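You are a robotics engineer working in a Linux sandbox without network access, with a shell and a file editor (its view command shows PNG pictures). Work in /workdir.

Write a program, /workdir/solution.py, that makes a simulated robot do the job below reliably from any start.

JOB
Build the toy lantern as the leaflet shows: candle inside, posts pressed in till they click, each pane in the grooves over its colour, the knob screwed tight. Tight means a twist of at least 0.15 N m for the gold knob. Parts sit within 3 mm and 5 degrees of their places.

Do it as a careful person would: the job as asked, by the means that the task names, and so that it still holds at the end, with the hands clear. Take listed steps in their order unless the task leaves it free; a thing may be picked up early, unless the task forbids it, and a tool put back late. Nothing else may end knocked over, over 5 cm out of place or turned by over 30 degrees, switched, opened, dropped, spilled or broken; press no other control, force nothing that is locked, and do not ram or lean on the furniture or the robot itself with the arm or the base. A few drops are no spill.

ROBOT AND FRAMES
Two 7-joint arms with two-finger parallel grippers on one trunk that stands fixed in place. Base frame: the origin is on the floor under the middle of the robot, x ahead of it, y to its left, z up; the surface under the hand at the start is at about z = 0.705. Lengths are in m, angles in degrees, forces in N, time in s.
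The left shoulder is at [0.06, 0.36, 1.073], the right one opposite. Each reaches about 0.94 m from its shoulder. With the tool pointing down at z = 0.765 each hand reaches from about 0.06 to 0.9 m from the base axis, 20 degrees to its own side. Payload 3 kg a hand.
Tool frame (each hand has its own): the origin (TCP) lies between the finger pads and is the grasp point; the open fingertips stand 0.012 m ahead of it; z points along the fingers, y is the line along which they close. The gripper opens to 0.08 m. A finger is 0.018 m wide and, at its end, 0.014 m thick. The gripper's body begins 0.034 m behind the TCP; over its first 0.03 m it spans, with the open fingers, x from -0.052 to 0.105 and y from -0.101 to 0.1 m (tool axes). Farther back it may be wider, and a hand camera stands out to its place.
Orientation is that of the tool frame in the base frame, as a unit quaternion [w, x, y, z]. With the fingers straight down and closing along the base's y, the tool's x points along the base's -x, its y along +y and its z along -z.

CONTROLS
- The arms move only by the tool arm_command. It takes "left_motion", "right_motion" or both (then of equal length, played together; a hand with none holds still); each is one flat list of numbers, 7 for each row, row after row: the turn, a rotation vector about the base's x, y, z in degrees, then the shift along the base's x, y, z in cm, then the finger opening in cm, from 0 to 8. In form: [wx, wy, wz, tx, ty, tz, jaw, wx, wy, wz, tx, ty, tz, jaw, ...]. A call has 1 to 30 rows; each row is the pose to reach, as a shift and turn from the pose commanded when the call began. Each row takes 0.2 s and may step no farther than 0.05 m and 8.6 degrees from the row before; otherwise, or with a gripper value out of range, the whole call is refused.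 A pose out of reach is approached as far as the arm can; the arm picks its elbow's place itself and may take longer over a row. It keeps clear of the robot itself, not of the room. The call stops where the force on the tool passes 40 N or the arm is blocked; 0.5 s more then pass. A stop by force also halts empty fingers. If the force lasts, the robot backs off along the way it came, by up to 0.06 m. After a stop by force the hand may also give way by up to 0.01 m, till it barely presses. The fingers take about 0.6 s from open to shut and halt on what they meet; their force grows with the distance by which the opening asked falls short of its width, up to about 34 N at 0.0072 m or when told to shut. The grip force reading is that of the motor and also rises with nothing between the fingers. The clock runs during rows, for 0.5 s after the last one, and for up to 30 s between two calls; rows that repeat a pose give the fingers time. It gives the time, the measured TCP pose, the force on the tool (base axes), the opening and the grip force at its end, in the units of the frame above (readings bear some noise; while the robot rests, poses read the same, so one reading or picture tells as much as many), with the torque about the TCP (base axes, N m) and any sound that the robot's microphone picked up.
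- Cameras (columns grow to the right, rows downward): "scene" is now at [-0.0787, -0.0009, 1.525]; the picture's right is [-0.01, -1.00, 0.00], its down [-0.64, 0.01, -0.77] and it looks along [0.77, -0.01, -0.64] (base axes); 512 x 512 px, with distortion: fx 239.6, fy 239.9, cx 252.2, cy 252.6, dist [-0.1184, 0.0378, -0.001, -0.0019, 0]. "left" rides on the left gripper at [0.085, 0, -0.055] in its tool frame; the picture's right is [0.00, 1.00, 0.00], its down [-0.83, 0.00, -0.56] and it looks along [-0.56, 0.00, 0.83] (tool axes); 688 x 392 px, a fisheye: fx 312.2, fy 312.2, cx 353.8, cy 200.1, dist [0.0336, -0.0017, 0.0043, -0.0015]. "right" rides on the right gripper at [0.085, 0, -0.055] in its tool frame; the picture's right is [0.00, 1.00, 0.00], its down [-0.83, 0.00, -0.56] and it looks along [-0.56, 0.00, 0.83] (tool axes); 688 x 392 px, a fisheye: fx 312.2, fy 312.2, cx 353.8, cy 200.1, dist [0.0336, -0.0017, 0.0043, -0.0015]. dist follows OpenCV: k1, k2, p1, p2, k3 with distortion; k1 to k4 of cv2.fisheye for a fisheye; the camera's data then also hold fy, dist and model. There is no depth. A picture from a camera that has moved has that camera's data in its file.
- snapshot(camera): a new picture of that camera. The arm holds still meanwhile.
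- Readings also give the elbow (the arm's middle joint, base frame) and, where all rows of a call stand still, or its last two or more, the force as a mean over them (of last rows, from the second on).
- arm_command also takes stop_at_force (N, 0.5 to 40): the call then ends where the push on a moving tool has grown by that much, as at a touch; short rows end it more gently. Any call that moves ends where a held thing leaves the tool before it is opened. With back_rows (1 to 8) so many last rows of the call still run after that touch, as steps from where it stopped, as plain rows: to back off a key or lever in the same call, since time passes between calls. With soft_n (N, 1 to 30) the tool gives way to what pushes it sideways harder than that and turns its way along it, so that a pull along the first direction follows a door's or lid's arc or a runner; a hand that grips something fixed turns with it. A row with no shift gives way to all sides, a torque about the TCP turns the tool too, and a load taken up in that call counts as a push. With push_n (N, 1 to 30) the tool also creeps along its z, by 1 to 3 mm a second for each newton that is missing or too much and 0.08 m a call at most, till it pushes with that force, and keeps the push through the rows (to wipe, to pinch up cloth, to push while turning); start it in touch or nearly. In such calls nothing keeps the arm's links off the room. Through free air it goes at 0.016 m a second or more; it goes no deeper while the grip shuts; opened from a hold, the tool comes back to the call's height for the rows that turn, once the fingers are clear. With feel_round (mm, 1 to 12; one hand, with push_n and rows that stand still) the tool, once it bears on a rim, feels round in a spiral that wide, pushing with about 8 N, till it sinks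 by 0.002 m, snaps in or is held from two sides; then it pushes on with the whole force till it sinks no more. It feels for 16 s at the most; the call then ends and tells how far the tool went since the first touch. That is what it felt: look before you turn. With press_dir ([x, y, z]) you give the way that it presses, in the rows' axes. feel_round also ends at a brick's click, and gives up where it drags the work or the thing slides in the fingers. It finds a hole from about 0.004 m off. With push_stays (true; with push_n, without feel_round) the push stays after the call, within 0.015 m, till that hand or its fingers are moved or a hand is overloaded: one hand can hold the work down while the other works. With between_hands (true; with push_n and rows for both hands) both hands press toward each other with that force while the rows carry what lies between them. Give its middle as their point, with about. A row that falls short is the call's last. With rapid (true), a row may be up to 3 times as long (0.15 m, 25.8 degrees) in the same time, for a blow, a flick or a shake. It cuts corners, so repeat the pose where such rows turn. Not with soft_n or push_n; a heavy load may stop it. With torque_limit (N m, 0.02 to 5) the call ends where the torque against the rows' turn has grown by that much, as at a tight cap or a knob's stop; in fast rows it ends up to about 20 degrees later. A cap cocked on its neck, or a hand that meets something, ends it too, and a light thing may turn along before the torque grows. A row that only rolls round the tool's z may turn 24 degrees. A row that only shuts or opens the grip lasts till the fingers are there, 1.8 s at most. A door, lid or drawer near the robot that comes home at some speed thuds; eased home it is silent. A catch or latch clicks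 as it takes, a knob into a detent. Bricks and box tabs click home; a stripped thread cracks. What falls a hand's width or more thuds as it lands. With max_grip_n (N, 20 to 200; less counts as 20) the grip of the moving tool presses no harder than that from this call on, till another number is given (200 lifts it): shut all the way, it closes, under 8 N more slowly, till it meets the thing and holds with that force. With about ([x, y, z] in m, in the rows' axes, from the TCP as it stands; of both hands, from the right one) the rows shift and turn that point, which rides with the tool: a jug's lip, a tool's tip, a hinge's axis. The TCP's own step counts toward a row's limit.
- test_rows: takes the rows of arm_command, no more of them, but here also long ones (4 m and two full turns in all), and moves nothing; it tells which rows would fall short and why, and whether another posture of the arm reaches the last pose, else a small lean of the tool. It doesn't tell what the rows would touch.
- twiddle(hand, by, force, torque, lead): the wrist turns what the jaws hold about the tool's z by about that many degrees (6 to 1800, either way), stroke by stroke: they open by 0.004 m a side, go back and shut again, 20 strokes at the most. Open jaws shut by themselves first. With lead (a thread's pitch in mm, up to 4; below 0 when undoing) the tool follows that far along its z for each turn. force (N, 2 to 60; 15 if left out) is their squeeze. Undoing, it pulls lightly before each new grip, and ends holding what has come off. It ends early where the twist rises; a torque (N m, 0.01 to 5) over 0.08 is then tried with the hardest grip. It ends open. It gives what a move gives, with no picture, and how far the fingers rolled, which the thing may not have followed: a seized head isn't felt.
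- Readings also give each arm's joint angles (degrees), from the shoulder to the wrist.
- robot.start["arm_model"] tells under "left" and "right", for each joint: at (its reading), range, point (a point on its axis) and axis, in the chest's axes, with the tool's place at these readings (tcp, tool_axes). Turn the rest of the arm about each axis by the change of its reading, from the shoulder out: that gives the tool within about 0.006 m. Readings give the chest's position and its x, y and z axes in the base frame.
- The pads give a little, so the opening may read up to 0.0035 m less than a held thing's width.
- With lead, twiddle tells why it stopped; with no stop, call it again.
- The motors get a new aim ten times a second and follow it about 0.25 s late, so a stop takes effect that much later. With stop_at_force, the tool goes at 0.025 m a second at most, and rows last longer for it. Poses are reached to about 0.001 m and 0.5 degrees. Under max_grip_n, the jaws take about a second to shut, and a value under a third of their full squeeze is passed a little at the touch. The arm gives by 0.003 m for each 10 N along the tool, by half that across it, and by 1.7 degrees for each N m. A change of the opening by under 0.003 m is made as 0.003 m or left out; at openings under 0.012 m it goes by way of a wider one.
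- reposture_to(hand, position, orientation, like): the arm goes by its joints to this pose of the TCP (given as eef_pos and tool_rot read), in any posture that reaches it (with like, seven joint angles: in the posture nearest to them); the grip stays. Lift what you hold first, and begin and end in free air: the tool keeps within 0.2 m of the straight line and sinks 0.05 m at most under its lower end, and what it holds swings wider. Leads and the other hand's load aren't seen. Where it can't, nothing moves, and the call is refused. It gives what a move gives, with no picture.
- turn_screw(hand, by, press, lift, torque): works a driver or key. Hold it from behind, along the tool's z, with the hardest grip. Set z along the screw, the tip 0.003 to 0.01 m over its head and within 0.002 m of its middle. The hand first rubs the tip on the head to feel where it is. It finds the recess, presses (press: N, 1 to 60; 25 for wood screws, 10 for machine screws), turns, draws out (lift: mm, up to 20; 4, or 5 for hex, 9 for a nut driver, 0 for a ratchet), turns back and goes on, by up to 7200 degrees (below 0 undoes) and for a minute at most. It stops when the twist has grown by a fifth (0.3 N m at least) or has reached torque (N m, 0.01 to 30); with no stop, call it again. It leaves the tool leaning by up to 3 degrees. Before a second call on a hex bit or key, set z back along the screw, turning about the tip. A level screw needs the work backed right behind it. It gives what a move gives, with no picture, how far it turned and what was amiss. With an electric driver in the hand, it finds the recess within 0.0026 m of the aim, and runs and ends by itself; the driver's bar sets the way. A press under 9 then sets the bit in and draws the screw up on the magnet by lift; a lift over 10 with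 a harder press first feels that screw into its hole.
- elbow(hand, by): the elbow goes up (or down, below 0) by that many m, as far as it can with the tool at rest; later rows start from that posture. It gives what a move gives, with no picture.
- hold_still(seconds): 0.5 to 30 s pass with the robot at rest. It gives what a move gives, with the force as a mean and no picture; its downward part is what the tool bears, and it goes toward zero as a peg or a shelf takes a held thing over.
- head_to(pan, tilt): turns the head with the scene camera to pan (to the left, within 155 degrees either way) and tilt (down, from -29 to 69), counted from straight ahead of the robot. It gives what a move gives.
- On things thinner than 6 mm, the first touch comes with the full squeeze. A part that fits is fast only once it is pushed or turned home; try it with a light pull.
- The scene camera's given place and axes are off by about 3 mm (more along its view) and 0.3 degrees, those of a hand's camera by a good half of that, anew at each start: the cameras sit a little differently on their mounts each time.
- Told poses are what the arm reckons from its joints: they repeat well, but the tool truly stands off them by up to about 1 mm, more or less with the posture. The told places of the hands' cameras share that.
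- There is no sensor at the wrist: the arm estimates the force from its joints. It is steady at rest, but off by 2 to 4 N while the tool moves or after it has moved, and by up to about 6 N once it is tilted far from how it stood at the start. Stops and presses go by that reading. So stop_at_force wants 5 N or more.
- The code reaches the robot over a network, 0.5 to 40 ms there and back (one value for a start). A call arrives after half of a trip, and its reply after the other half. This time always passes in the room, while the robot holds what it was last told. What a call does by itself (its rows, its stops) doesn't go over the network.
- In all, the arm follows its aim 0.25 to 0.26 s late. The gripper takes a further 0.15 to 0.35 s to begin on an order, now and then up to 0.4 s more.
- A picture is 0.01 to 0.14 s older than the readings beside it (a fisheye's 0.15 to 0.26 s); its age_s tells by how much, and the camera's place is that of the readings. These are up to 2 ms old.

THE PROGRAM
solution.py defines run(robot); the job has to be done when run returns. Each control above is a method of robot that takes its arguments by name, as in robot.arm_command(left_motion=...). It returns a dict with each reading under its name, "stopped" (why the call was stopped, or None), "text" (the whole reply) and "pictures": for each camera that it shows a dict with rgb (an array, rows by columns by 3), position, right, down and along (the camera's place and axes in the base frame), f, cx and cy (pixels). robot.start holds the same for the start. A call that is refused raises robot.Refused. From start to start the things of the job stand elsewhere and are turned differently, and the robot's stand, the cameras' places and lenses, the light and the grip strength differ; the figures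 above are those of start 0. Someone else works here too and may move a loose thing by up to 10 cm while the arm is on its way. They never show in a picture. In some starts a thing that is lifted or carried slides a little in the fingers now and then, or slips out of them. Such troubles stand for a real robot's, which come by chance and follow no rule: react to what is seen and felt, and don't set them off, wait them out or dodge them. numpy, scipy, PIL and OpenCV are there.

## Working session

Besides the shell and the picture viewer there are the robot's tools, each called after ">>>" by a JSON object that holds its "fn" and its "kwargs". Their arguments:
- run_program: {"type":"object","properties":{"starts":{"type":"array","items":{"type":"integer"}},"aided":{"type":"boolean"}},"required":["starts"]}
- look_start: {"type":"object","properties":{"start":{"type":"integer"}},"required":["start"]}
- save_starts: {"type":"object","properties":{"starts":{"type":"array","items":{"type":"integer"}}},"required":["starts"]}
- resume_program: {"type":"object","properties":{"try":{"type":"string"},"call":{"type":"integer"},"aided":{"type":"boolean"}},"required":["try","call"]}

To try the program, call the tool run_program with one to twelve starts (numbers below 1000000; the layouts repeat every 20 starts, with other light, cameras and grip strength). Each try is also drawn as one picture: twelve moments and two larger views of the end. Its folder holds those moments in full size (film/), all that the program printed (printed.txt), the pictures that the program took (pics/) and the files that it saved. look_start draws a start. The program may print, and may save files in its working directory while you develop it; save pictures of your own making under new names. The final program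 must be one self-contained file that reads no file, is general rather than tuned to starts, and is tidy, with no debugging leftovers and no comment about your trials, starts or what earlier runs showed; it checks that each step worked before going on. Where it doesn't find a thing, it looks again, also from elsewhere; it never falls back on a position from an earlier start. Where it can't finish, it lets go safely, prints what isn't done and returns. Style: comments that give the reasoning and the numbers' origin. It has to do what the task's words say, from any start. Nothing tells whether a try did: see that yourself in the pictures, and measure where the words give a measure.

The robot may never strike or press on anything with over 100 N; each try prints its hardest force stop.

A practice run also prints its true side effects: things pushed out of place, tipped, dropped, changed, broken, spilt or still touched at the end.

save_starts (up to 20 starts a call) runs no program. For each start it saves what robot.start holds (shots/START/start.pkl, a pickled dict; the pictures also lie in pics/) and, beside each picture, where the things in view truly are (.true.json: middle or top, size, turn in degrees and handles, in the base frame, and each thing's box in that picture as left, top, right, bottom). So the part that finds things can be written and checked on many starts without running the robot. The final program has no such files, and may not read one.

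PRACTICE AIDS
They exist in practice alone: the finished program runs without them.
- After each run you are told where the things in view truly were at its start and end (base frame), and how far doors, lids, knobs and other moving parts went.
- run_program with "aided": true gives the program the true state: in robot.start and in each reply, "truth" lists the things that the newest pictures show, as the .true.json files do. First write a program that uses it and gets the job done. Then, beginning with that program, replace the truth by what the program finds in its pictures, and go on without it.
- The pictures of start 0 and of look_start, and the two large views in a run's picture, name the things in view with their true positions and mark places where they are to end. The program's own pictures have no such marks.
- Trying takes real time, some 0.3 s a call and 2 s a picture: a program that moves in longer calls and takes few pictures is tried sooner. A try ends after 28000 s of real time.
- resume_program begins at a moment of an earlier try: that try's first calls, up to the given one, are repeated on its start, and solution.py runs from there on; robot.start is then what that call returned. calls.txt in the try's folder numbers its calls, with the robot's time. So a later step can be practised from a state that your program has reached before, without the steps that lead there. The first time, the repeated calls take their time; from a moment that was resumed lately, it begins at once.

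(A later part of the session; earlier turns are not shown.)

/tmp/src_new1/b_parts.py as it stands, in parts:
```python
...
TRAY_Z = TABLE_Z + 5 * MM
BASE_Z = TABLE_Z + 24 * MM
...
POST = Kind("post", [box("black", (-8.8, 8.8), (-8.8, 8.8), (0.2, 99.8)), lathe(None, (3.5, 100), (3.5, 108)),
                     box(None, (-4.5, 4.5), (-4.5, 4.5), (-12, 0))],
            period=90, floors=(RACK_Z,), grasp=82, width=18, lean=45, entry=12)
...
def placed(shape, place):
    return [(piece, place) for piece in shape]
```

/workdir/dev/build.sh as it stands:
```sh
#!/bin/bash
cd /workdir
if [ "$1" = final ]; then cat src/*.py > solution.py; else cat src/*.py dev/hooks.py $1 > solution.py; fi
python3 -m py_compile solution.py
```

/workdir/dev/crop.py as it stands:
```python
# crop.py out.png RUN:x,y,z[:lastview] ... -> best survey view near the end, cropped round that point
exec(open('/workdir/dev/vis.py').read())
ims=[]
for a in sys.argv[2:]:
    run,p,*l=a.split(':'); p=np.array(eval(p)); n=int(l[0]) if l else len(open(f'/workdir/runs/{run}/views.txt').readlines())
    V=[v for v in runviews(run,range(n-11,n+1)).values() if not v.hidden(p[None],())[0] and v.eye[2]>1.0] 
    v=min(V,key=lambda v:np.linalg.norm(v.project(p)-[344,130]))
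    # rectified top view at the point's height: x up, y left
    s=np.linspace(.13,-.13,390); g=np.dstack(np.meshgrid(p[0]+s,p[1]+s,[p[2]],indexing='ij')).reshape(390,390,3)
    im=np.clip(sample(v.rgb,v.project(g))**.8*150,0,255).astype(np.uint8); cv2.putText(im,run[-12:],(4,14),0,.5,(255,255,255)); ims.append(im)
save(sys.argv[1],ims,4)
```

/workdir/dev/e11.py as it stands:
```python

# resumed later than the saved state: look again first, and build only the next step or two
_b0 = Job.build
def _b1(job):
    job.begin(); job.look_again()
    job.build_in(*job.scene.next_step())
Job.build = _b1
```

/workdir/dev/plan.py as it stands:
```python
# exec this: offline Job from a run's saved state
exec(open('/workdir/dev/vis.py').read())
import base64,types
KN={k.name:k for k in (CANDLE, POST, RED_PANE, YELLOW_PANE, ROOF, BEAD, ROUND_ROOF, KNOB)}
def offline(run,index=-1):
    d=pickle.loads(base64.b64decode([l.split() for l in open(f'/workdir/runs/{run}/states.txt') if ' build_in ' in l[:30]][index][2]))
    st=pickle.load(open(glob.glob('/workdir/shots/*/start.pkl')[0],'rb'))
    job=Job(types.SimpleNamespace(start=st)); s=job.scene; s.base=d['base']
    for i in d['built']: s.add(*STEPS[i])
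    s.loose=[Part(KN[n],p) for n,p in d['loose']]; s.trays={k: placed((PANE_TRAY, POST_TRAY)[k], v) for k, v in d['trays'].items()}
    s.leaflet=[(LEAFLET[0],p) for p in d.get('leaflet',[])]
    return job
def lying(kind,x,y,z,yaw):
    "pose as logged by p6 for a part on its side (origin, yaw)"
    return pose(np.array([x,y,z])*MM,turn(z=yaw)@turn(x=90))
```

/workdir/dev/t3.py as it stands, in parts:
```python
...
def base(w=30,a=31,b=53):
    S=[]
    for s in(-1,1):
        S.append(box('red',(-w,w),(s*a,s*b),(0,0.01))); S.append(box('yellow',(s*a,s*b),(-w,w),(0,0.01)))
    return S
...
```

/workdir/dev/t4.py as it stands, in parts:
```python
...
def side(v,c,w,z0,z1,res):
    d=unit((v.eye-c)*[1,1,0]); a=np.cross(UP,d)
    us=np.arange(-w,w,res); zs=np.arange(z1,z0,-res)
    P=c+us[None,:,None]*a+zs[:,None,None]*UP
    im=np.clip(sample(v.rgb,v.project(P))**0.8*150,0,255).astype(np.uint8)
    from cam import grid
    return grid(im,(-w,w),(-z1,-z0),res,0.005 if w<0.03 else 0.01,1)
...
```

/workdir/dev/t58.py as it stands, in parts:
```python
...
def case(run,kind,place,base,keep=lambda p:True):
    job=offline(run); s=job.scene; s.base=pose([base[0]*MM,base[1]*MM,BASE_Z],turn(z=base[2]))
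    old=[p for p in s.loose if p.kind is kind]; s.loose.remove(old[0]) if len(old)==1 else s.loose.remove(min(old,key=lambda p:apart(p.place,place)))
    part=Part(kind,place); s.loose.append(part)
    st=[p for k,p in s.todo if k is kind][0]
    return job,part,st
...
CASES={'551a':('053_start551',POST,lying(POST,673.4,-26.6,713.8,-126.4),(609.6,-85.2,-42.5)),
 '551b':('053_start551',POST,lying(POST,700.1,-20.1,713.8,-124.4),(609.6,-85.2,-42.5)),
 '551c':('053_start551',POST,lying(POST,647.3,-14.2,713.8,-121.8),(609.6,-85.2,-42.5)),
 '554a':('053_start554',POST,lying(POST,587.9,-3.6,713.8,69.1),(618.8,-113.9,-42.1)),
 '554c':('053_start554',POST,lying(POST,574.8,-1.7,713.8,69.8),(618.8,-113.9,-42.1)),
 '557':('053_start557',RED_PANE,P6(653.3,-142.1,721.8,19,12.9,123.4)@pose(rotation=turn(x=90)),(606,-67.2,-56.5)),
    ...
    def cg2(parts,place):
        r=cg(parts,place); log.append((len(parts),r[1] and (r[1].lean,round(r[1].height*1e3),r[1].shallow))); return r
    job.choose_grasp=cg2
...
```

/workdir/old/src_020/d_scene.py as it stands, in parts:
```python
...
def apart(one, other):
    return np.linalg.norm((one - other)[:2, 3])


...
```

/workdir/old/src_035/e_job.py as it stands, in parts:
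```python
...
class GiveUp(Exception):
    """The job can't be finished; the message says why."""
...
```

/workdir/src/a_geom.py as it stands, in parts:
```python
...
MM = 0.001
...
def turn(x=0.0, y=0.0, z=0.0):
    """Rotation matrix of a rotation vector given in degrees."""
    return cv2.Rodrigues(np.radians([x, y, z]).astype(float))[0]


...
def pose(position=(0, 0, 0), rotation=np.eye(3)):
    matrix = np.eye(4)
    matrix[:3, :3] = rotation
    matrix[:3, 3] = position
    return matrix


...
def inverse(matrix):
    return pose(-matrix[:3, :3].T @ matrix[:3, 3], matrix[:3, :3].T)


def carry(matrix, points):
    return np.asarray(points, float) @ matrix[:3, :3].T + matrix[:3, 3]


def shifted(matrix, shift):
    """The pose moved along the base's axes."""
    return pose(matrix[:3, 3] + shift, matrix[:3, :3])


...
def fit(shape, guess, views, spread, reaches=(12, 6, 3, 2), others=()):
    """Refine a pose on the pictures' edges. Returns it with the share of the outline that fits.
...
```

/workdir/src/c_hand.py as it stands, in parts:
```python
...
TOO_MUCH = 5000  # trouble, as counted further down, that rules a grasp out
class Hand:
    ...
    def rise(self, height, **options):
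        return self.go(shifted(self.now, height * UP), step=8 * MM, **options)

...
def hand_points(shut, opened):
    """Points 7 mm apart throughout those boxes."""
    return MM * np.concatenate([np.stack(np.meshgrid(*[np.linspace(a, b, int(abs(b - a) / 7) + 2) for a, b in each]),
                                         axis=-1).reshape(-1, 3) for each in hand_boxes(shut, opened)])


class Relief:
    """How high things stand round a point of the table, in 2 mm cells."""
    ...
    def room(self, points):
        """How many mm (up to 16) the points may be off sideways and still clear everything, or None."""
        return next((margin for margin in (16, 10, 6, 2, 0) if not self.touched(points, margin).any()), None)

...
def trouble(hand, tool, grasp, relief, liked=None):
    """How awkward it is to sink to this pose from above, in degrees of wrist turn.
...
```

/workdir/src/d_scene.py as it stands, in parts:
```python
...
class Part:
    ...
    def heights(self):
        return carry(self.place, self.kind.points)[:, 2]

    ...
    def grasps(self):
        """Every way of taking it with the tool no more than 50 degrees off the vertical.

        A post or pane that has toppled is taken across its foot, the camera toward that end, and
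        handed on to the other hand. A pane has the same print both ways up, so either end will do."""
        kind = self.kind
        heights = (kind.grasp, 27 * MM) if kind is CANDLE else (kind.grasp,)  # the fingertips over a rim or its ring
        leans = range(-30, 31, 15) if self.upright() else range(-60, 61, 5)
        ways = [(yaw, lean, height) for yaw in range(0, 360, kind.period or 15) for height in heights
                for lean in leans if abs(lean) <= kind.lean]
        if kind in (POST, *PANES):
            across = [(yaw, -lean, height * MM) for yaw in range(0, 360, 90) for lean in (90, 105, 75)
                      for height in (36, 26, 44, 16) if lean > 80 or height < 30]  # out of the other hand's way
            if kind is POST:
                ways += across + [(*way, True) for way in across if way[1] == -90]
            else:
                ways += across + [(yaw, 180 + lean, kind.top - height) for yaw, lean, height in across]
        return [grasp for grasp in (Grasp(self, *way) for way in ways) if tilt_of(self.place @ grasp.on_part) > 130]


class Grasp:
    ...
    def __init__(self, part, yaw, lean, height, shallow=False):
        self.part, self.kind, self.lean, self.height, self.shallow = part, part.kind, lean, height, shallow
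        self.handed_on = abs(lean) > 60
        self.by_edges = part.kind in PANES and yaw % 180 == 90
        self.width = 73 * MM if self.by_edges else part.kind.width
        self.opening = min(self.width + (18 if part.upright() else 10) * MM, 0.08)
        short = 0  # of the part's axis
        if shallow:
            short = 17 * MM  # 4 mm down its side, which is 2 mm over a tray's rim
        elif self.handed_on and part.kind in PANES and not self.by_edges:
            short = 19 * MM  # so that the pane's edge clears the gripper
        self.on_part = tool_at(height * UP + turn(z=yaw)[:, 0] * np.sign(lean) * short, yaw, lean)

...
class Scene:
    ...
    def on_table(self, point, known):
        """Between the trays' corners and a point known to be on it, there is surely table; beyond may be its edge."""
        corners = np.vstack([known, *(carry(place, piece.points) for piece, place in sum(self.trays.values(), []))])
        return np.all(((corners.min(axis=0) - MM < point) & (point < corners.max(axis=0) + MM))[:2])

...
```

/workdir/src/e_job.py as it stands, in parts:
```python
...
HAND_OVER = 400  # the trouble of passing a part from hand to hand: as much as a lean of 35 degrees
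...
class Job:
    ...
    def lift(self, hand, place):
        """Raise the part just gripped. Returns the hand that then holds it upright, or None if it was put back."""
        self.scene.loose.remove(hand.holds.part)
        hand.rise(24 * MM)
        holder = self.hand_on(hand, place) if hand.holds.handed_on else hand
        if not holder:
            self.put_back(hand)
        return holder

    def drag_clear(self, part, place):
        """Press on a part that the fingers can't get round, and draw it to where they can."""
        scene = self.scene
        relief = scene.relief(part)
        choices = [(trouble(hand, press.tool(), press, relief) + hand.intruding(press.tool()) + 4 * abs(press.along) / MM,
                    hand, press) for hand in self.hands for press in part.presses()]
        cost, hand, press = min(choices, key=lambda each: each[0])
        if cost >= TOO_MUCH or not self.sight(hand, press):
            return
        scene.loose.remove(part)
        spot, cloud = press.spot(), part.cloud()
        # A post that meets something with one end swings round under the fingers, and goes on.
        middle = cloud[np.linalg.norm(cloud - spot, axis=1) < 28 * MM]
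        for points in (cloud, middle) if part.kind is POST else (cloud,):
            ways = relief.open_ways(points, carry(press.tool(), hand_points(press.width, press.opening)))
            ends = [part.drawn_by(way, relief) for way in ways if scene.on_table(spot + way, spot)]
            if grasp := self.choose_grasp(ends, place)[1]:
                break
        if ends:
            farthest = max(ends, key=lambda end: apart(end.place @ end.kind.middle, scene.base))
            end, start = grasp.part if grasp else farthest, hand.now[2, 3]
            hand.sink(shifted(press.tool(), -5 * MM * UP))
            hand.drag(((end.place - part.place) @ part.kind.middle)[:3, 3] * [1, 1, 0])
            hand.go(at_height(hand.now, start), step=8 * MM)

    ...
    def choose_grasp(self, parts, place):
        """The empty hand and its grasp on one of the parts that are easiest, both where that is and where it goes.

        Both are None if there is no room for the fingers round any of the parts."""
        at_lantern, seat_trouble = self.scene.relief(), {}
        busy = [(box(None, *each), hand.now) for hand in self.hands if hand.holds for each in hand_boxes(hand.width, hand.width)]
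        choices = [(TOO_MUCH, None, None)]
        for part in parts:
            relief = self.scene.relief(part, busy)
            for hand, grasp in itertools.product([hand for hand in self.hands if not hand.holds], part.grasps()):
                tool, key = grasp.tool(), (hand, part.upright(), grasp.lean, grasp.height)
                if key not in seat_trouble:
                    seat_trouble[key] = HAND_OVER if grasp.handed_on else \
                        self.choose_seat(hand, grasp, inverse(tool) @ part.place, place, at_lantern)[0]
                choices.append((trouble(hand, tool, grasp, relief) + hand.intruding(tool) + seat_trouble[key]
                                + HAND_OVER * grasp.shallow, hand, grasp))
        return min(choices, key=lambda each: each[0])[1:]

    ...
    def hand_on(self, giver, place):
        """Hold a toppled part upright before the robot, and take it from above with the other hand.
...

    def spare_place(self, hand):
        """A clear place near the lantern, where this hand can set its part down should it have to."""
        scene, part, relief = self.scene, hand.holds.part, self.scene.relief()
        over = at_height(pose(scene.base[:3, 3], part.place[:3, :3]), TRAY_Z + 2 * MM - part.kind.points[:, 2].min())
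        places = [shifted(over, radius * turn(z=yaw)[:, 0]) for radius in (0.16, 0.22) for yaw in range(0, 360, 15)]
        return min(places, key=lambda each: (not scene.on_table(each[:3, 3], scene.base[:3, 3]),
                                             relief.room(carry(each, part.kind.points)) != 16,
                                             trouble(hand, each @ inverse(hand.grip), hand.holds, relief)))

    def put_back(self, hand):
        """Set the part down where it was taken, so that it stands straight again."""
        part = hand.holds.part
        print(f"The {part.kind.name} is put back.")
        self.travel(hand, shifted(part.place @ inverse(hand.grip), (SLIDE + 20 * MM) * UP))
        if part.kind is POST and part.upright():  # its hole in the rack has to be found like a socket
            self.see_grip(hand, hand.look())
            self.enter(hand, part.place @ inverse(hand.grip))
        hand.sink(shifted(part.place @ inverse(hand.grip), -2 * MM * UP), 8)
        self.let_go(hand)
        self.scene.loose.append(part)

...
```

>>> {"fn": "resume_program", "kwargs": {"try": "053_start551", "call": 373, "aided": true}}

```text
start 551: the program ran to its end; ended at 1830 s after 703 calls; force stops 0; side effects: none; picture: runs/054_start551/film.png
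truly, at the start (base frame, m): lantern base middle [0.611, -0.083, 0.72], turned -41.0 degrees; toy candle middle [0.464, -0.131, 0.729], turned -28.0 degrees; red picture pane middle [0.632, -0.31, 0.759], turned -90.0 degrees; yellow picture pane middle [0.572, -0.31, 0.759], turned -90.0 degrees; yellow picture pane middle [0.452, -0.31, 0.759], turned -90.0 degrees; red picture pane middle [0.512, -0.31, 0.759], turned -90.0 degrees; square lantern roof middle [0.484, -0.452, 0.758], turned -90.0 degrees; green lantern bead middle [0.551, 0.299, 0.718], turned 146.0 degrees; round lantern roof middle [0.62, -0.445, 0.724], turned -90.0 degrees; lantern post middle [0.605, 0.28, 0.774], turned -90.0 degrees; lantern post middle [0.605, 0.22, 0.774], turned -90.0 degrees; lantern post middle [0.605, 0.16, 0.774], turned -90.0 degrees; lantern post middle [0.605, 0.1, 0.774], turned -90.0 degrees; gold knob middle [0.381, 0.264, 0.716], turned -23.0 degrees; tray of lantern panes middle [0.54, -0.39, 0.716], turned -90.0 degrees; blue cylinder block middle [0.758, -0.393, 0.724], turned -73.0 degrees
truly, at the end (base frame, m): lantern base middle [0.61, -0.084, 0.72], turned -42.0 degrees; toy candle middle [0.61, -0.084, 0.753], turned -107.0 degrees; red picture pane middle [0.632, -0.31, 0.759], turned -90.0 degrees; yellow picture pane middle [0.572, -0.31, 0.759], turned -90.0 degrees; yellow picture pane middle [0.452, -0.31, 0.759], turned -90.0 degrees; red picture pane middle [0.512, -0.31, 0.759], turned -90.0 degrees; square lantern roof middle [0.484, -0.452, 0.758], turned -90.0 degrees; green lantern bead middle [0.554, 0.305, 0.718], turned 149.0 degrees; round lantern roof middle [0.62, -0.445, 0.724], turned -90.0 degrees; lantern post middle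 [0.67, -0.081, 0.777], turned -132.0 degrees; lantern post middle [0.551, -0.087, 0.777], turned -42.0 degrees; lantern post middle [0.613, -0.143, 0.777], turned -42.0 degrees; lantern post middle [0.68, 0.015, 0.714], turned -117.0 degrees; gold knob middle [0.381, 0.264, 0.716], turned -23.0 degrees; tray of lantern panes middle [0.54, -0.39, 0.716], turned -90.0 degrees; tray of lantern posts middle [0.547, 0.195, 0.715], turned -88.0 degrees
truly, parts that move: left birch drawer slides from 0 (shut) to 304 (open) mm: 0 at the start, 0 to 0 on the way, 0 at the end; top grey drawer slides from 0 (shut) to 296 (open) mm: 0 at the start, 0 to 0 on the way, 0 at the end
There is no room to grip the post: it is drawn clear.
Looking for the post again.
There is no room to grip the post: it is drawn clear.
Looking for the post again.
There is no room to grip the post: it is drawn clear.
Looking for the post again.
There is no room to grip the post: it is drawn clear.
Looking for the post again.
There is no room to grip the post: it is drawn clear.
Looking for the post again.
There is no room to grip the post: it is drawn clear.
Looking for the post again.
There is no room to grip the post: it is drawn clear.
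Looking for the post again.
There is no room to grip the post: it is drawn clear.
Looking for the post again.
There is no room to grip the post: it is drawn clear.
Looking for the post again.
There is no room to grip the post: it is drawn clear.
Looking for the post again.
There is no room to grip the post: it is drawn clear.
Looking for the post again.
There is no room to grip the post: it is drawn clear.
Looking for the post again.
Not finished: no post could be found and picked up. Not built in: post, red pane, red pane, yellow pane, yellow pane, square roof, bead, round roof, knob.
```

```bash
cd /workdir && ls runs | tail -3 && awk '/> build_in/{n++} {a[n]=a[n] "\n" $0} END{print a[n]}' runs/054_start551/log.txt | awk '/< sight/{p=1; s=""} p&&/^    c/{ if (match($0,/\[[^]]*\]/)) s=s substr($0,RSTART,18) "]" } /> survey/&&p{p=0; print "   ", s} /refine post/{print}' | cut -c1-220; python3 dev/crop.py /tmp/c.png 054_start551:0.68,0.015,.714
```

```text
053_start558
053_start559
054_start551
    [644.2 14.0 746.0 ][644.3 14.0 745.9 ][653.0 13.9 745.6 ][663.7 15.0 745.1 ][664.5 14.9 746.5 ]
   refine post [21, 22, 23] [695.4 -18.9 713.8 -0.0 -0.0 -123.7] d [1.3 -0.7 -1.0 10.1 0.5 11.2] 0.48
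    [653.8 9.5 744.9 0][654.9 8.9 744.3 0][659.5 10.6 744.3 ][665.1 13.6 744.8 ][667.0 16.8 746.5 ]
   refine post [35, 36, 37] [704.4 -14.6 713.8 -0.0 -0.0 -123.4] d [-0.9 -4.0 99.8 -5.2 0.7 -11.3] 0.46
    [664.0 13.2 744.9 ][663.8 13.0 744.5 ][665.0 14.1 744.7 ][665.8 18.6 746.0 ]
   refine post [46, 47, 48] [704.8 -11.9 714.8 4.1 4.3 -122.9] d [0.8 -4.0 -0.0 -5.8 -0.4 -1.1] 0.63
    [663.4 15.2 745.0 ][663.9 14.9 744.7 ][670.6 15.5 744.8 ][672.0 17.3 757.7 ]
   refine post [63, 64, 65] [710.7 -9.9 713.9 7.4 3.7 -122.6] d [0.1 -5.1 -1.2 -0.3 0.2 -2.1] 0.64
    [648.2 29.9 749.3 ][648.2 29.9 749.2 ][657.8 29.4 748.1 ][667.5 29.0 746.8 ][667.4 29.9 760.1 ]
   refine post [77, 78, 79] [718.2 -11.7 712.5 6.4 7.2 -122.1] d [0.2 -1.5 -0.3 1.1 -0.7 -1.9] 0.71
    [654.6 26.8 748.3 ][655.2 27.6 748.3 ][665.2 26.5 746.9 ][675.1 26.9 746.0 ][675.6 27.3 762.6 ]
   refine post [88, 89, 90] [723.2 -14.5 713.5 5.4 5.7 -121.4] d [0.2 -5.3 0.0 -7.7 -0.6 -1.6] 0.71
    [660.4 24.1 747.4 ][660.3 24.2 747.2 ][670.7 23.9 743.6 ][670.8 24.3 762.0 ]
   refine post [102, 103, 104] [723.7 -16.0 713.8 -0.0 -0.0 -121.1] d [0.2 -5.0 -0.5 0.0 -0.5 0.0] 0.80
    [681.5 10.0 737.1 ][681.4 10.1 737.0 ][682.0 13.8 737.1 ][680.5 15.6 746.0 ]
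   refine post [116, 117, 118] [725.0 -12.8 713.8 -0.0 -0.0 -120.3] d [0.1 0.0 0.5 0.0 -0.2 0.0] 0.80
    [681.7 12.3 737.2 ][681.7 12.5 737.1 ][682.6 16.6 737.2 ][681.6 18.1 745.9 ]
   refine post [127, 128, 129] [726.9 -8.4 713.8 -0.0 -0.0 -118.4] d [-0.3 -5.0 -0.1 0.0 -0.3 0.0] 0.83
    [682.8 15.5 737.3 ][682.9 15.6 737.2 ][679.5 16.1 737.3 ][676.5 17.1 745.1 ]
   refine post [144, 145, 146] [722.7 -7.8 713.8 -0.0 -0.0 -118.4] d [-0.0 -5.0 -0.0 0.0 -0.2 0.0] 0.84
    [682.6 13.6 737.8 ][683.0 13.5 737.8 ][678.6 16.0 737.7 ][676.7 16.9 746.8 ]
   refine post [155, 156, 157] [722.4 -7.4 713.8 -0.0 -0.0 -118.3] d [0.0 0.0 0.3 0.0 -0.4 0.0] 0.76
    [682.1 13.5 737.8 ][682.3 13.5 737.8 ][678.9 16.0 737.5 ][676.6 17.8 745.5 ]
   refine post [166, 167, 168] [721.8 -7.2 713.8 -0.0 -0.0 -118.0] d [-0.3 -5.0 -0.4 0.0 -0.2 0.0] 0.83
```

View /tmp/c.png

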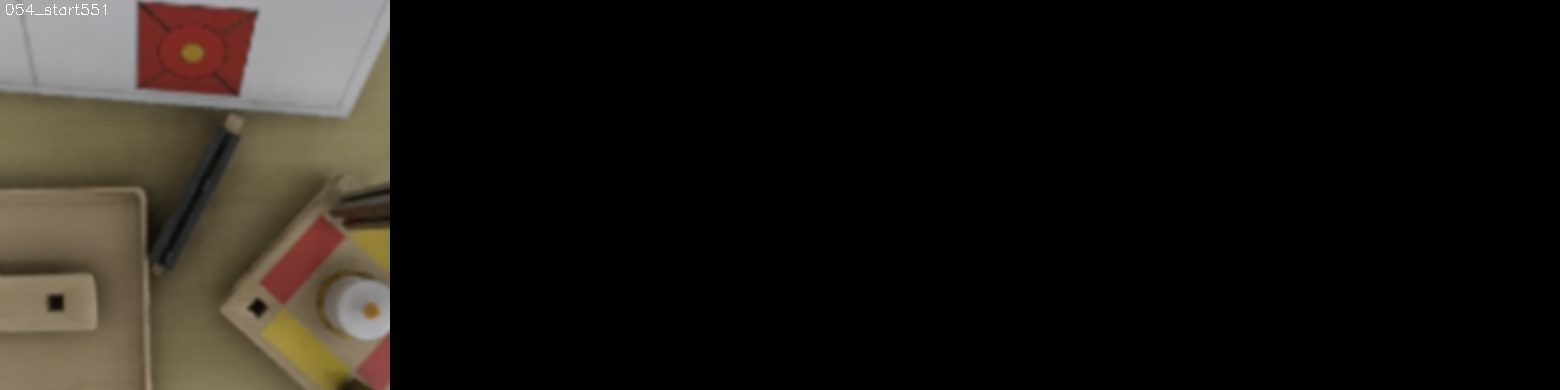

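```bash
cd /workdir && python3 - <<'E'
def sub(f,a,b):
    s=open(f).read(); assert s.count(a)==1,(f,a,s.count(a)); open(f,'w').write(s.replace(a,b))
sub('src/d_scene.py','''            if kind is POST:
                ways += across + [(*way, True) for way in across if way[1] == -90]
''','''            if kind is POST:
                across += [(yaw, lean, height * MM) for yaw in range(0, 360, 90)
                           for lean, height in ((90, 20), (90, 50), (90, 80), (-90, 62), (-90, 82))]
                ways += across + [(*way, True) for way in across if abs(way[1]) == 90]
''')
sub('src/d_scene.py','''        handed on to the other hand. A pane has the same print both ways up, so either end will do."""''',
'''        handed on to the other hand. A pane has the same print both ways up, so either end will do.
        A post that can only be taken otherwise is first moved to where there is room."""''')
sub('src/d_scene.py','''        self.handed_on = abs(lean) > 60
''','''        self.handed_on = abs(lean) > 60
        self.only_moved = self.handed_on and part.kind is POST and (lean > 0 or height > 50 * MM)
''')
sub('src/e_job.py','''        """Raise the part just gripped. Returns the hand that then holds it upright, or None if it was put back."""
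        self.scene.loose.remove(hand.holds.part)
        hand.rise(24 * MM)
        holder = self.hand_on(hand, place) if hand.holds.handed_on else hand
        if not holder:
            self.put_back(hand)
        return holder
''','''        """Raise the part just gripped. Returns the hand that then holds it upright, or None if it was set down."""
        grasp = hand.holds
        self.scene.loose.remove(grasp.part)
        hand.rise(24 * MM)
        if not grasp.handed_on:
            return hand
        if not grasp.only_moved and (taker := self.hand_on(hand, place)):
            return taker
        grasp.part.place = self.spare_place(hand)
        self.put_back(hand)
        return None
''')
sub('src/e_job.py','''                                + HAND_OVER * grasp.shallow, hand, grasp))''','''                                + HAND_OVER * (grasp.shallow + 2 * grasp.only_moved), hand, grasp))''')
s=open('src/e_job.py').read()
a=s.index('    def spare_place'); b=s.index('    def put_back')
s=s[:a]+'''    def spare_place(self, hand):
        """A clear place near the lantern where this hand can set its part down, and a hand can take it either way round."""
        scene, part, relief = self.scene, hand.holds.part, self.scene.relief()
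        middle = (part.place @ part.kind.middle)[:3, 3]

        def awkwardness(spot):
            place = shifted(part.place, [*(spot - middle)[:2], TRAY_Z + 2 * MM - part.heights().min()])
            tool = place @ inverse(hand.grip)
            other_way = min(trouble(each, pose(tool[:3, 3], turn(z=180) @ tool[:3, :3]), hand.holds, relief) for each in self.hands)
            return (not scene.on_table(spot, scene.base[:3, 3]), relief.room(carry(place, part.kind.points)) != 16,
                    trouble(hand, tool, hand.holds, relief) + min(other_way, TOO_MUCH)), place

        spots = [scene.base[:3, 3] + radius * turn(z=yaw)[:, 0] for radius in (0.16, 0.22, 0.28) for yaw in range(0, 360, 15)]
        return min(map(awkwardness, spots), key=lambda each: each[0])[1]

'''+s[b:]
open('src/e_job.py','w').write(s)
sub('src/e_job.py','''        """Set the part down where it was taken, so that it stands straight again."""''','''        """Set the part down where it was taken, or at its spare place, so that it can be taken anew."""''')
sub('src/e_job.py','''is put back.")''','''is set down again.")''')
E
sed -i 's/r\[1\].shallow)/r[1].shallow,r[1].only_moved)/' dev/t58.py; python3 dev/t58.py 551a 551b 551c 554a 554c; awk '{ if (length($0)>130) print FILENAME": "FNR": "length($0) }' src/*.py
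```

```text
551a [633.   3. 714.] [(1, None), ('left', 240, 0, 0, [633.0, 3.0, 734.0]), (43, None), (91, (-90, 44, True, False)), [29.0, 8.0]] 7.0
551b [659.   8. 714.] [(1, None), ('left', 300, 0, 0, [659.0, 8.0, 734.0]), (54, None), (83, None), [8.0, 8.0]] 6.8
551c [605.  12. 714.] [(1, None), ('left', 270, 20, 0.025, [584.0, 30.0, 737.0]), (8, None), (26, (-90, 26, False, False)), [-120.0, 0.0]] 2.0
554a [635. -21. 714.] [(1, None), ('right', 60, 0, 0.025, [658.0, -30.0, 735.0]), (27, None), (93, None), [29.0, 8.0]] 5.9
554c [622. -19. 714.] [(1, None), ('left', 240, 0, 0.025, [645.0, -28.0, 735.0]), (6, None), (67, None), [-6.0, 10.0]] 3.8
src/d_scene.py: 319: 131
src/e_job.py: 363: 132
```

```bash
cd /workdir && cat > dev/t59.py <<'E'
__name__='x'; exec(open('/workdir/dev/t58.py').read())
CASES['end']=('053_start551',POST,lying(POST,722,-7.2,713.8,-118),(609.6,-85.2,-42.5))
for name in sys.argv[1:]:
    job,part,st=case(*CASES[name]); s=job.scene; rel=s.relief(part)
    print(name,'leaflet',p6(s.leaflet[0][1]))
    groups={'lantern':placed(s.lantern,s.base),'trays':sum(s.trays.values(),[]),'leaflet':s.leaflet}
    R={k:Relief(v,part.place[:3,3]) for k,v in groups.items()}
    for g in part.grasps():
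        t=g.tool(); P=carry(t,hand_points(g.width,g.opening))
        print(g.lean,round(g.height*1e3),g.shallow,{k:r.room(P) for k,r in R.items()},[round(trouble(h,t,g,rel)) if trouble(h,t,g,rel)<1e9 else None for h in job.hands])
E
python3 dev/t59.py 551b end
```

```text
551b leaflet [748.34 120.41 705.     0.     0.    -5.2 ]
45 82 False {'lantern': None, 'trays': None, 'leaflet': None} [None, None]
-45 82 False {'lantern': None, 'trays': None, 'leaflet': None} [None, None]
-90 36 False {'lantern': None, 'trays': 6, 'leaflet': None} [None, None]
-90 26 False {'lantern': None, 'trays': 10, 'leaflet': None} [None, None]
-90 44 False {'lantern': None, 'trays': 2, 'leaflet': None} [None, None]
-90 16 False {'lantern': None, 'trays': 16, 'leaflet': None} [None, None]
-105 36 False {'lantern': None, 'trays': 6, 'leaflet': None} [None, None]
-105 26 False {'lantern': None, 'trays': 10, 'leaflet': None} [None, None]
-105 44 False {'lantern': None, 'trays': 0, 'leaflet': None} [None, None]
-105 16 False {'lantern': None, 'trays': 16, 'leaflet': None} [None, None]
-75 26 False {'lantern': None, 'trays': 10, 'leaflet': 10} [None, None]
-75 16 False {'lantern': None, 'trays': 16, 'leaflet': 2} [None, None]
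90 20 False {'lantern': None, 'trays': 16, 'leaflet': None} [None, None]
90 50 False {'lantern': None, 'trays': None, 'leaflet': 16} [None, None]
90 80 False {'lantern': None, 'trays': None, 'leaflet': 16} [None, None]
-90 62 False {'lantern': None, 'trays': None, 'leaflet': 10} [None, None]
-90 82 False {'lantern': None, 'trays': None, 'leaflet': 16} [None, None]
-90 36 True {'lantern': None, 'trays': 6, 'leaflet': None} [None, None]
-90 26 True {'lantern': None, 'trays': 10, 'leaflet': None} [None, None]
-90 44 True {'lantern': None, 'trays': 2, 'leaflet': 2} [None, None]
-90 16 True {'lantern': None, 'trays': 16, 'leaflet': None} [None, None]
90 20 True {'lantern': None, 'trays': 16, 'leaflet': 2} [None, None]
90 50 True {'lantern': None, 'trays': None, 'leaflet': 16} [None, None]
90 80 True {'lantern': 2, 'trays': None, 'leaflet': 16} [None, None]
-90 62 True {'lantern': None, 'trays': None, 'leaflet': 16} [None, None]
-90 82 True {'lantern': 6, 'trays': None, 'leaflet': 16} [None, None]
end leaflet [748.34 120.41 705.     0.     0.    -5.2 ]
45 82 False {'lantern': None, 'trays': None, 'leaflet': None} [None, None]
-45 82 False {'lantern': None, 'trays': None, 'leaflet': None} [None, None]
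-90 36 False {'lantern': None, 'trays': 10, 'leaflet': None} [None, None]
-90 26 False {'lantern': None, 'trays': 16, 'leaflet': None} [None, None]
-90 44 False {'lantern': None, 'trays': 2, 'leaflet': None} [None, None]
-90 16 False {'lantern': None, 'trays': 16, 'leaflet': None} [None, None]
-105 36 False {'lantern': None, 'trays': 6, 'leaflet': None} [None, None]
-105 26 False {'lantern': None, 'trays': 16, 'leaflet': None} [None, None]
-105 44 False {'lantern': None, 'trays': 0, 'leaflet': None} [None, None]
-105 16 False {'lantern': None, 'trays': 16, 'leaflet': None} [None, None]
-75 26 False {'lantern': None, 'trays': 16, 'leaflet': None} [None, None]
-75 16 False {'lantern': None, 'trays': 16, 'leaflet': None} [None, None]
90 20 False {'lantern': None, 'trays': 16, 'leaflet': None} [None, None]
90 50 False {'lantern': None, 'trays': None, 'leaflet': 16} [None, None]
90 80 False {'lantern': None, 'trays': None, 'leaflet': 16} [None, None]
-90 62 False {'lantern': 0, 'trays': None, 'leaflet': None} [None, None]
-90 82 False {'lantern': 0, 'trays': None, 'leaflet': 10} [None, None]
-90 36 True {'lantern': None, 'trays': 10, 'leaflet': None} [None, None]
-90 26 True {'lantern': None, 'trays': 16, 'leaflet': None} [None, None]
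-90 44 True {'lantern': None, 'trays': 2, 'leaflet': None} [None, None]
-90 16 True {'lantern': None, 'trays': 16, 'leaflet': None} [None, None]
90 20 True {'lantern': None, 'trays': 16, 'leaflet': None} [None, None]
90 50 True {'lantern': None, 'trays': None, 'leaflet': 16} [None, None]
90 80 True {'lantern': 10, 'trays': None, 'leaflet': 16} [None, None]
-90 62 True {'lantern': 6, 'trays': None, 'leaflet': 0} [None, None]
-90 82 True {'lantern': 10, 'trays': None, 'leaflet': 16} [None, None]
```

```bash
cd /workdir && python3 - <<'E'
def sub(f,a,b):
    s=open(f).read(); assert s.count(a)==1,(f,a,s.count(a)); open(f,'w').write(s.replace(a,b))
sub('src/e_job.py','''            farthest = max(ends, key=lambda end: apart(end.place @ end.kind.middle, scene.base))
            end, start = grasp.part if grasp else farthest, hand.now[2, 3]
''','''            # Where no pull is enough, it goes toward the robot: there is most room on that side.
            end, start = grasp.part if grasp else min(ends, key=lambda each: each.place[0, 3]), hand.now[2, 3]
''')
sub('src/e_job.py','''            other_way = min(trouble(each, pose(tool[:3, 3], turn(z=180) @ tool[:3, :3]), hand.holds, relief) for each in self.hands)
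''','''            turned = pose(tool[:3, 3], turn(z=180) @ tool[:3, :3])
            other_way = min(trouble(each, turned, hand.holds, relief) for each in self.hands)
''')
E
sed -n 319p src/d_scene.py; python3 dev/t58.py 551b 554a 554c 557; cat >> dev/e11.py <<'E'
_la, _n = Job.look_again, []
def _la2(job, *a):
    _n.append(1)
    if len(_n) > 8: raise GiveUp('dev: enough')
    return _la(job, *a)
Job.look_again = _la2
E
python3 dev/resume.py 053_start551 373 dev/e11.py
```

```text
                guess, _ = max((fit(kind.shape, guess @ pose(rotation=turn(z=yaw)), seen, (20, 20, 0.5, 0, 0, 15), (30, 20, 12, 6))
551b [659.   8. 714.] [(1, None), ('left', 300, 0, 0, [659.0, 8.0, 734.0]), (54, None), (83, None), [-30.0, 0.0]] 6.8
554a [635. -21. 714.] [(1, None), ('right', 60, 0, 0.025, [658.0, -30.0, 735.0]), (27, None), (93, None), [-18.0, 10.0]] 5.8
554c [622. -19. 714.] [(1, None), ('left', 240, 0, 0.025, [645.0, -28.0, 735.0]), (6, None), (67, None), [-20.0, 5.0]] 3.9
557 [ 694. -115.  722.] [(1, None), ('right', 120, -35, 0, [694.0, -115.0, 743.0]), (22, None), [-18.0, -11.0]] 1.3
[('46', 'build_in'), ('158', 'build_in'), ('235', 'build_in'), ('262', 'build_in'), ('373', 'build_in')]
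```

>>> {"fn": "resume_program", "kwargs": {"try": "053_start551", "call": 373, "aided": true}}

```text
start 551: the program ran to its end; ended at 1029 s after 275 calls; force stops 0; side effects: none; picture: runs/055_start551/film.png
truly, at the start (base frame, m): lantern base middle [0.611, -0.083, 0.72], turned -41.0 degrees; toy candle middle [0.464, -0.131, 0.729], turned -28.0 degrees; red picture pane middle [0.632, -0.31, 0.759], turned -90.0 degrees; yellow picture pane middle [0.572, -0.31, 0.759], turned -90.0 degrees; yellow picture pane middle [0.452, -0.31, 0.759], turned -90.0 degrees; red picture pane middle [0.512, -0.31, 0.759], turned -90.0 degrees; square lantern roof middle [0.484, -0.452, 0.758], turned -90.0 degrees; green lantern bead middle [0.551, 0.299, 0.718], turned 146.0 degrees; round lantern roof middle [0.62, -0.445, 0.724], turned -90.0 degrees; lantern post middle [0.605, 0.28, 0.774], turned -90.0 degrees; lantern post middle [0.605, 0.22, 0.774], turned -90.0 degrees; lantern post middle [0.605, 0.16, 0.774], turned -90.0 degrees; lantern post middle [0.605, 0.1, 0.774], turned -90.0 degrees; gold knob middle [0.381, 0.264, 0.716], turned -23.0 degrees; tray of lantern panes middle [0.54, -0.39, 0.716], turned -90.0 degrees; blue cylinder block middle [0.758, -0.393, 0.724], turned -73.0 degrees
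truly, at the end (base frame, m): lantern base middle [0.61, -0.084, 0.72], turned -42.0 degrees; toy candle middle [0.61, -0.084, 0.753], turned -107.0 degrees; red picture pane middle [0.632, -0.31, 0.759], turned -90.0 degrees; yellow picture pane middle [0.572, -0.31, 0.759], turned -90.0 degrees; yellow picture pane middle [0.452, -0.31, 0.759], turned -90.0 degrees; red picture pane middle [0.512, -0.31, 0.759], turned -90.0 degrees; square lantern roof middle [0.484, -0.452, 0.758], turned -90.0 degrees; green lantern bead middle [0.553, 0.302, 0.718], turned 146.0 degrees; round lantern roof middle [0.62, -0.445, 0.724], turned -90.0 degrees; lantern post middle [0.67, -0.081, 0.777], turned -132.0 degrees; lantern post middle [0.551, -0.087, 0.777], turned -42.0 degrees; lantern post middle [0.613, -0.143, 0.777], turned -41.0 degrees; lantern post middle [0.607, -0.024, 0.777], turned -132.0 degrees; gold knob middle [0.381, 0.264, 0.716], turned -23.0 degrees; tray of lantern panes middle [0.54, -0.39, 0.716], turned -90.0 degrees; tray of lantern posts middle [0.541, 0.192, 0.715], turned -91.0 degrees
truly, parts that move: left birch drawer slides from 0 (shut) to 304 (open) mm: 0 at the start, 0 to 0 on the way, 0 at the end
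There is no room to grip the post: it is drawn clear.
Looking for the post again.
There is no room to grip the post: it is drawn clear.
Looking for the post again.
The post is set down again.
Looking for the post again.
The lantern is built and its knob is tight.
```

```bash
cd /workdir
python3 - <<'E'
def sub(f,a,b):
    s=open(f).read(); assert s.count(a)==1,(f,a,s.count(a)); open(f,'w').write(s.replace(a,b))
sub('/workdir/src/d_scene.py','''                guess, _ = max((fit(kind.shape, guess @ pose(rotation=turn(z=yaw)), seen, (20, 20, 0.5, 0, 0, 15), (30, 20, 12, 6))
                                for yaw in (0, -30, 30)), key=lambda each: each[1])
''','''                turned = [guess @ pose(rotation=turn(z=yaw)) for yaw in (0, -30, 30)]
                guess, _ = max((fit(kind.shape, each, seen, (20, 20, 0.5, 0, 0, 15), (30, 20, 12, 6)) for each in turned),
                               key=lambda each: each[1])
''')
E
python3 dev/resume.py 053_start554 490 dev/e11.py
```

```text
[('46', 'build_in'), ('73', 'build_in'), ('210', 'build_in'), ('304', 'build_in'), ('490', 'build_in')]
```

>>> {"fn": "resume_program", "kwargs": {"try": "053_start554", "call": 490, "aided": true}}

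```text
start 554: the program ran to its end; ended at 1410 s after 388 calls; force stops 0; side effects: none; picture: runs/056_start554/film.png
truly, at the start (base frame, m): lantern base middle [0.619, -0.115, 0.72], turned 138.0 degrees; toy candle middle [0.476, -0.083, 0.729], turned 37.0 degrees; red picture pane middle [0.632, -0.31, 0.759], turned -90.0 degrees; yellow picture pane middle [0.572, -0.31, 0.759], turned -90.0 degrees; yellow picture pane middle [0.452, -0.31, 0.759], turned -90.0 degrees; red picture pane middle [0.512, -0.31, 0.759], turned -90.0 degrees; square lantern roof middle [0.484, -0.452, 0.758], turned -90.0 degrees; green lantern bead middle [0.433, 0.206, 0.718], turned 100.0 degrees; round lantern roof middle [0.62, -0.445, 0.724], turned -90.0 degrees; lantern post middle [0.613, 0.243, 0.774], turned -96.0 degrees; lantern post middle [0.607, 0.183, 0.774], turned -96.0 degrees; lantern post middle [0.601, 0.124, 0.774], turned -96.0 degrees; lantern post middle [0.594, 0.064, 0.774], turned -96.0 degrees; gold knob middle [0.539, 0.254, 0.721], turned -40.0 degrees; tray of lantern panes middle [0.54, -0.39, 0.716], turned -90.0 degrees; tray of lantern posts middle [0.544, 0.16, 0.715], turned -96.0 degrees
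truly, at the end (base frame, m): lantern base middle [0.619, -0.115, 0.72], turned 138.0 degrees; toy candle middle [0.619, -0.114, 0.753], turned 26.0 degrees; red picture pane middle [0.632, -0.31, 0.759], turned -90.0 degrees; yellow picture pane middle [0.572, -0.31, 0.759], turned -90.0 degrees; yellow picture pane middle [0.452, -0.31, 0.759], turned -90.0 degrees; red picture pane middle [0.512, -0.31, 0.759], turned -90.0 degrees; square lantern roof middle [0.484, -0.452, 0.758], turned -90.0 degrees; green lantern bead middle [0.433, 0.206, 0.718], turned 100.0 degrees; round lantern roof middle [0.62, -0.445, 0.724], turned -90.0 degrees; lantern post middle [0.616, -0.056, 0.777], turned 48.0 degrees; lantern post middle [0.623, -0.174, 0.777], turned -132.0 degrees; lantern post middle [0.56, -0.118, 0.777], turned -42.0 degrees; lantern post middle [0.679, -0.112, 0.777], turned 48.0 degrees; gold knob middle [0.539, 0.254, 0.721], turned -40.0 degrees; tray of lantern panes middle [0.54, -0.39, 0.716], turned -90.0 degrees; tray of lantern posts middle [0.544, 0.16, 0.715], turned -96.0 degrees
truly, parts that move: left birch drawer slides from 0 (shut) to 304 (open) mm: 0 at the start, 0 to 0 on the way, 0 at the end; top grey drawer slides from 0 (shut) to 296 (open) mm: 0 at the start, 0 to 0 on the way, 0 at the end
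There is no room to grip the post: it is drawn clear.
Looking for the post again.
There is no room to grip the post: it is drawn clear.
Looking for the post again.
Looking for the post again.
Looking for the post again.
Looking for the post again.
There is no room to grip the post: it is drawn clear.
Looking for the post again.
There is no room to grip the post: it is drawn clear.
Looking for the post again.
The lantern is built and its knob is tight.
```

```bash
cd /workdir && dev/build.sh dev/none.py
```

```text
(no output)
```

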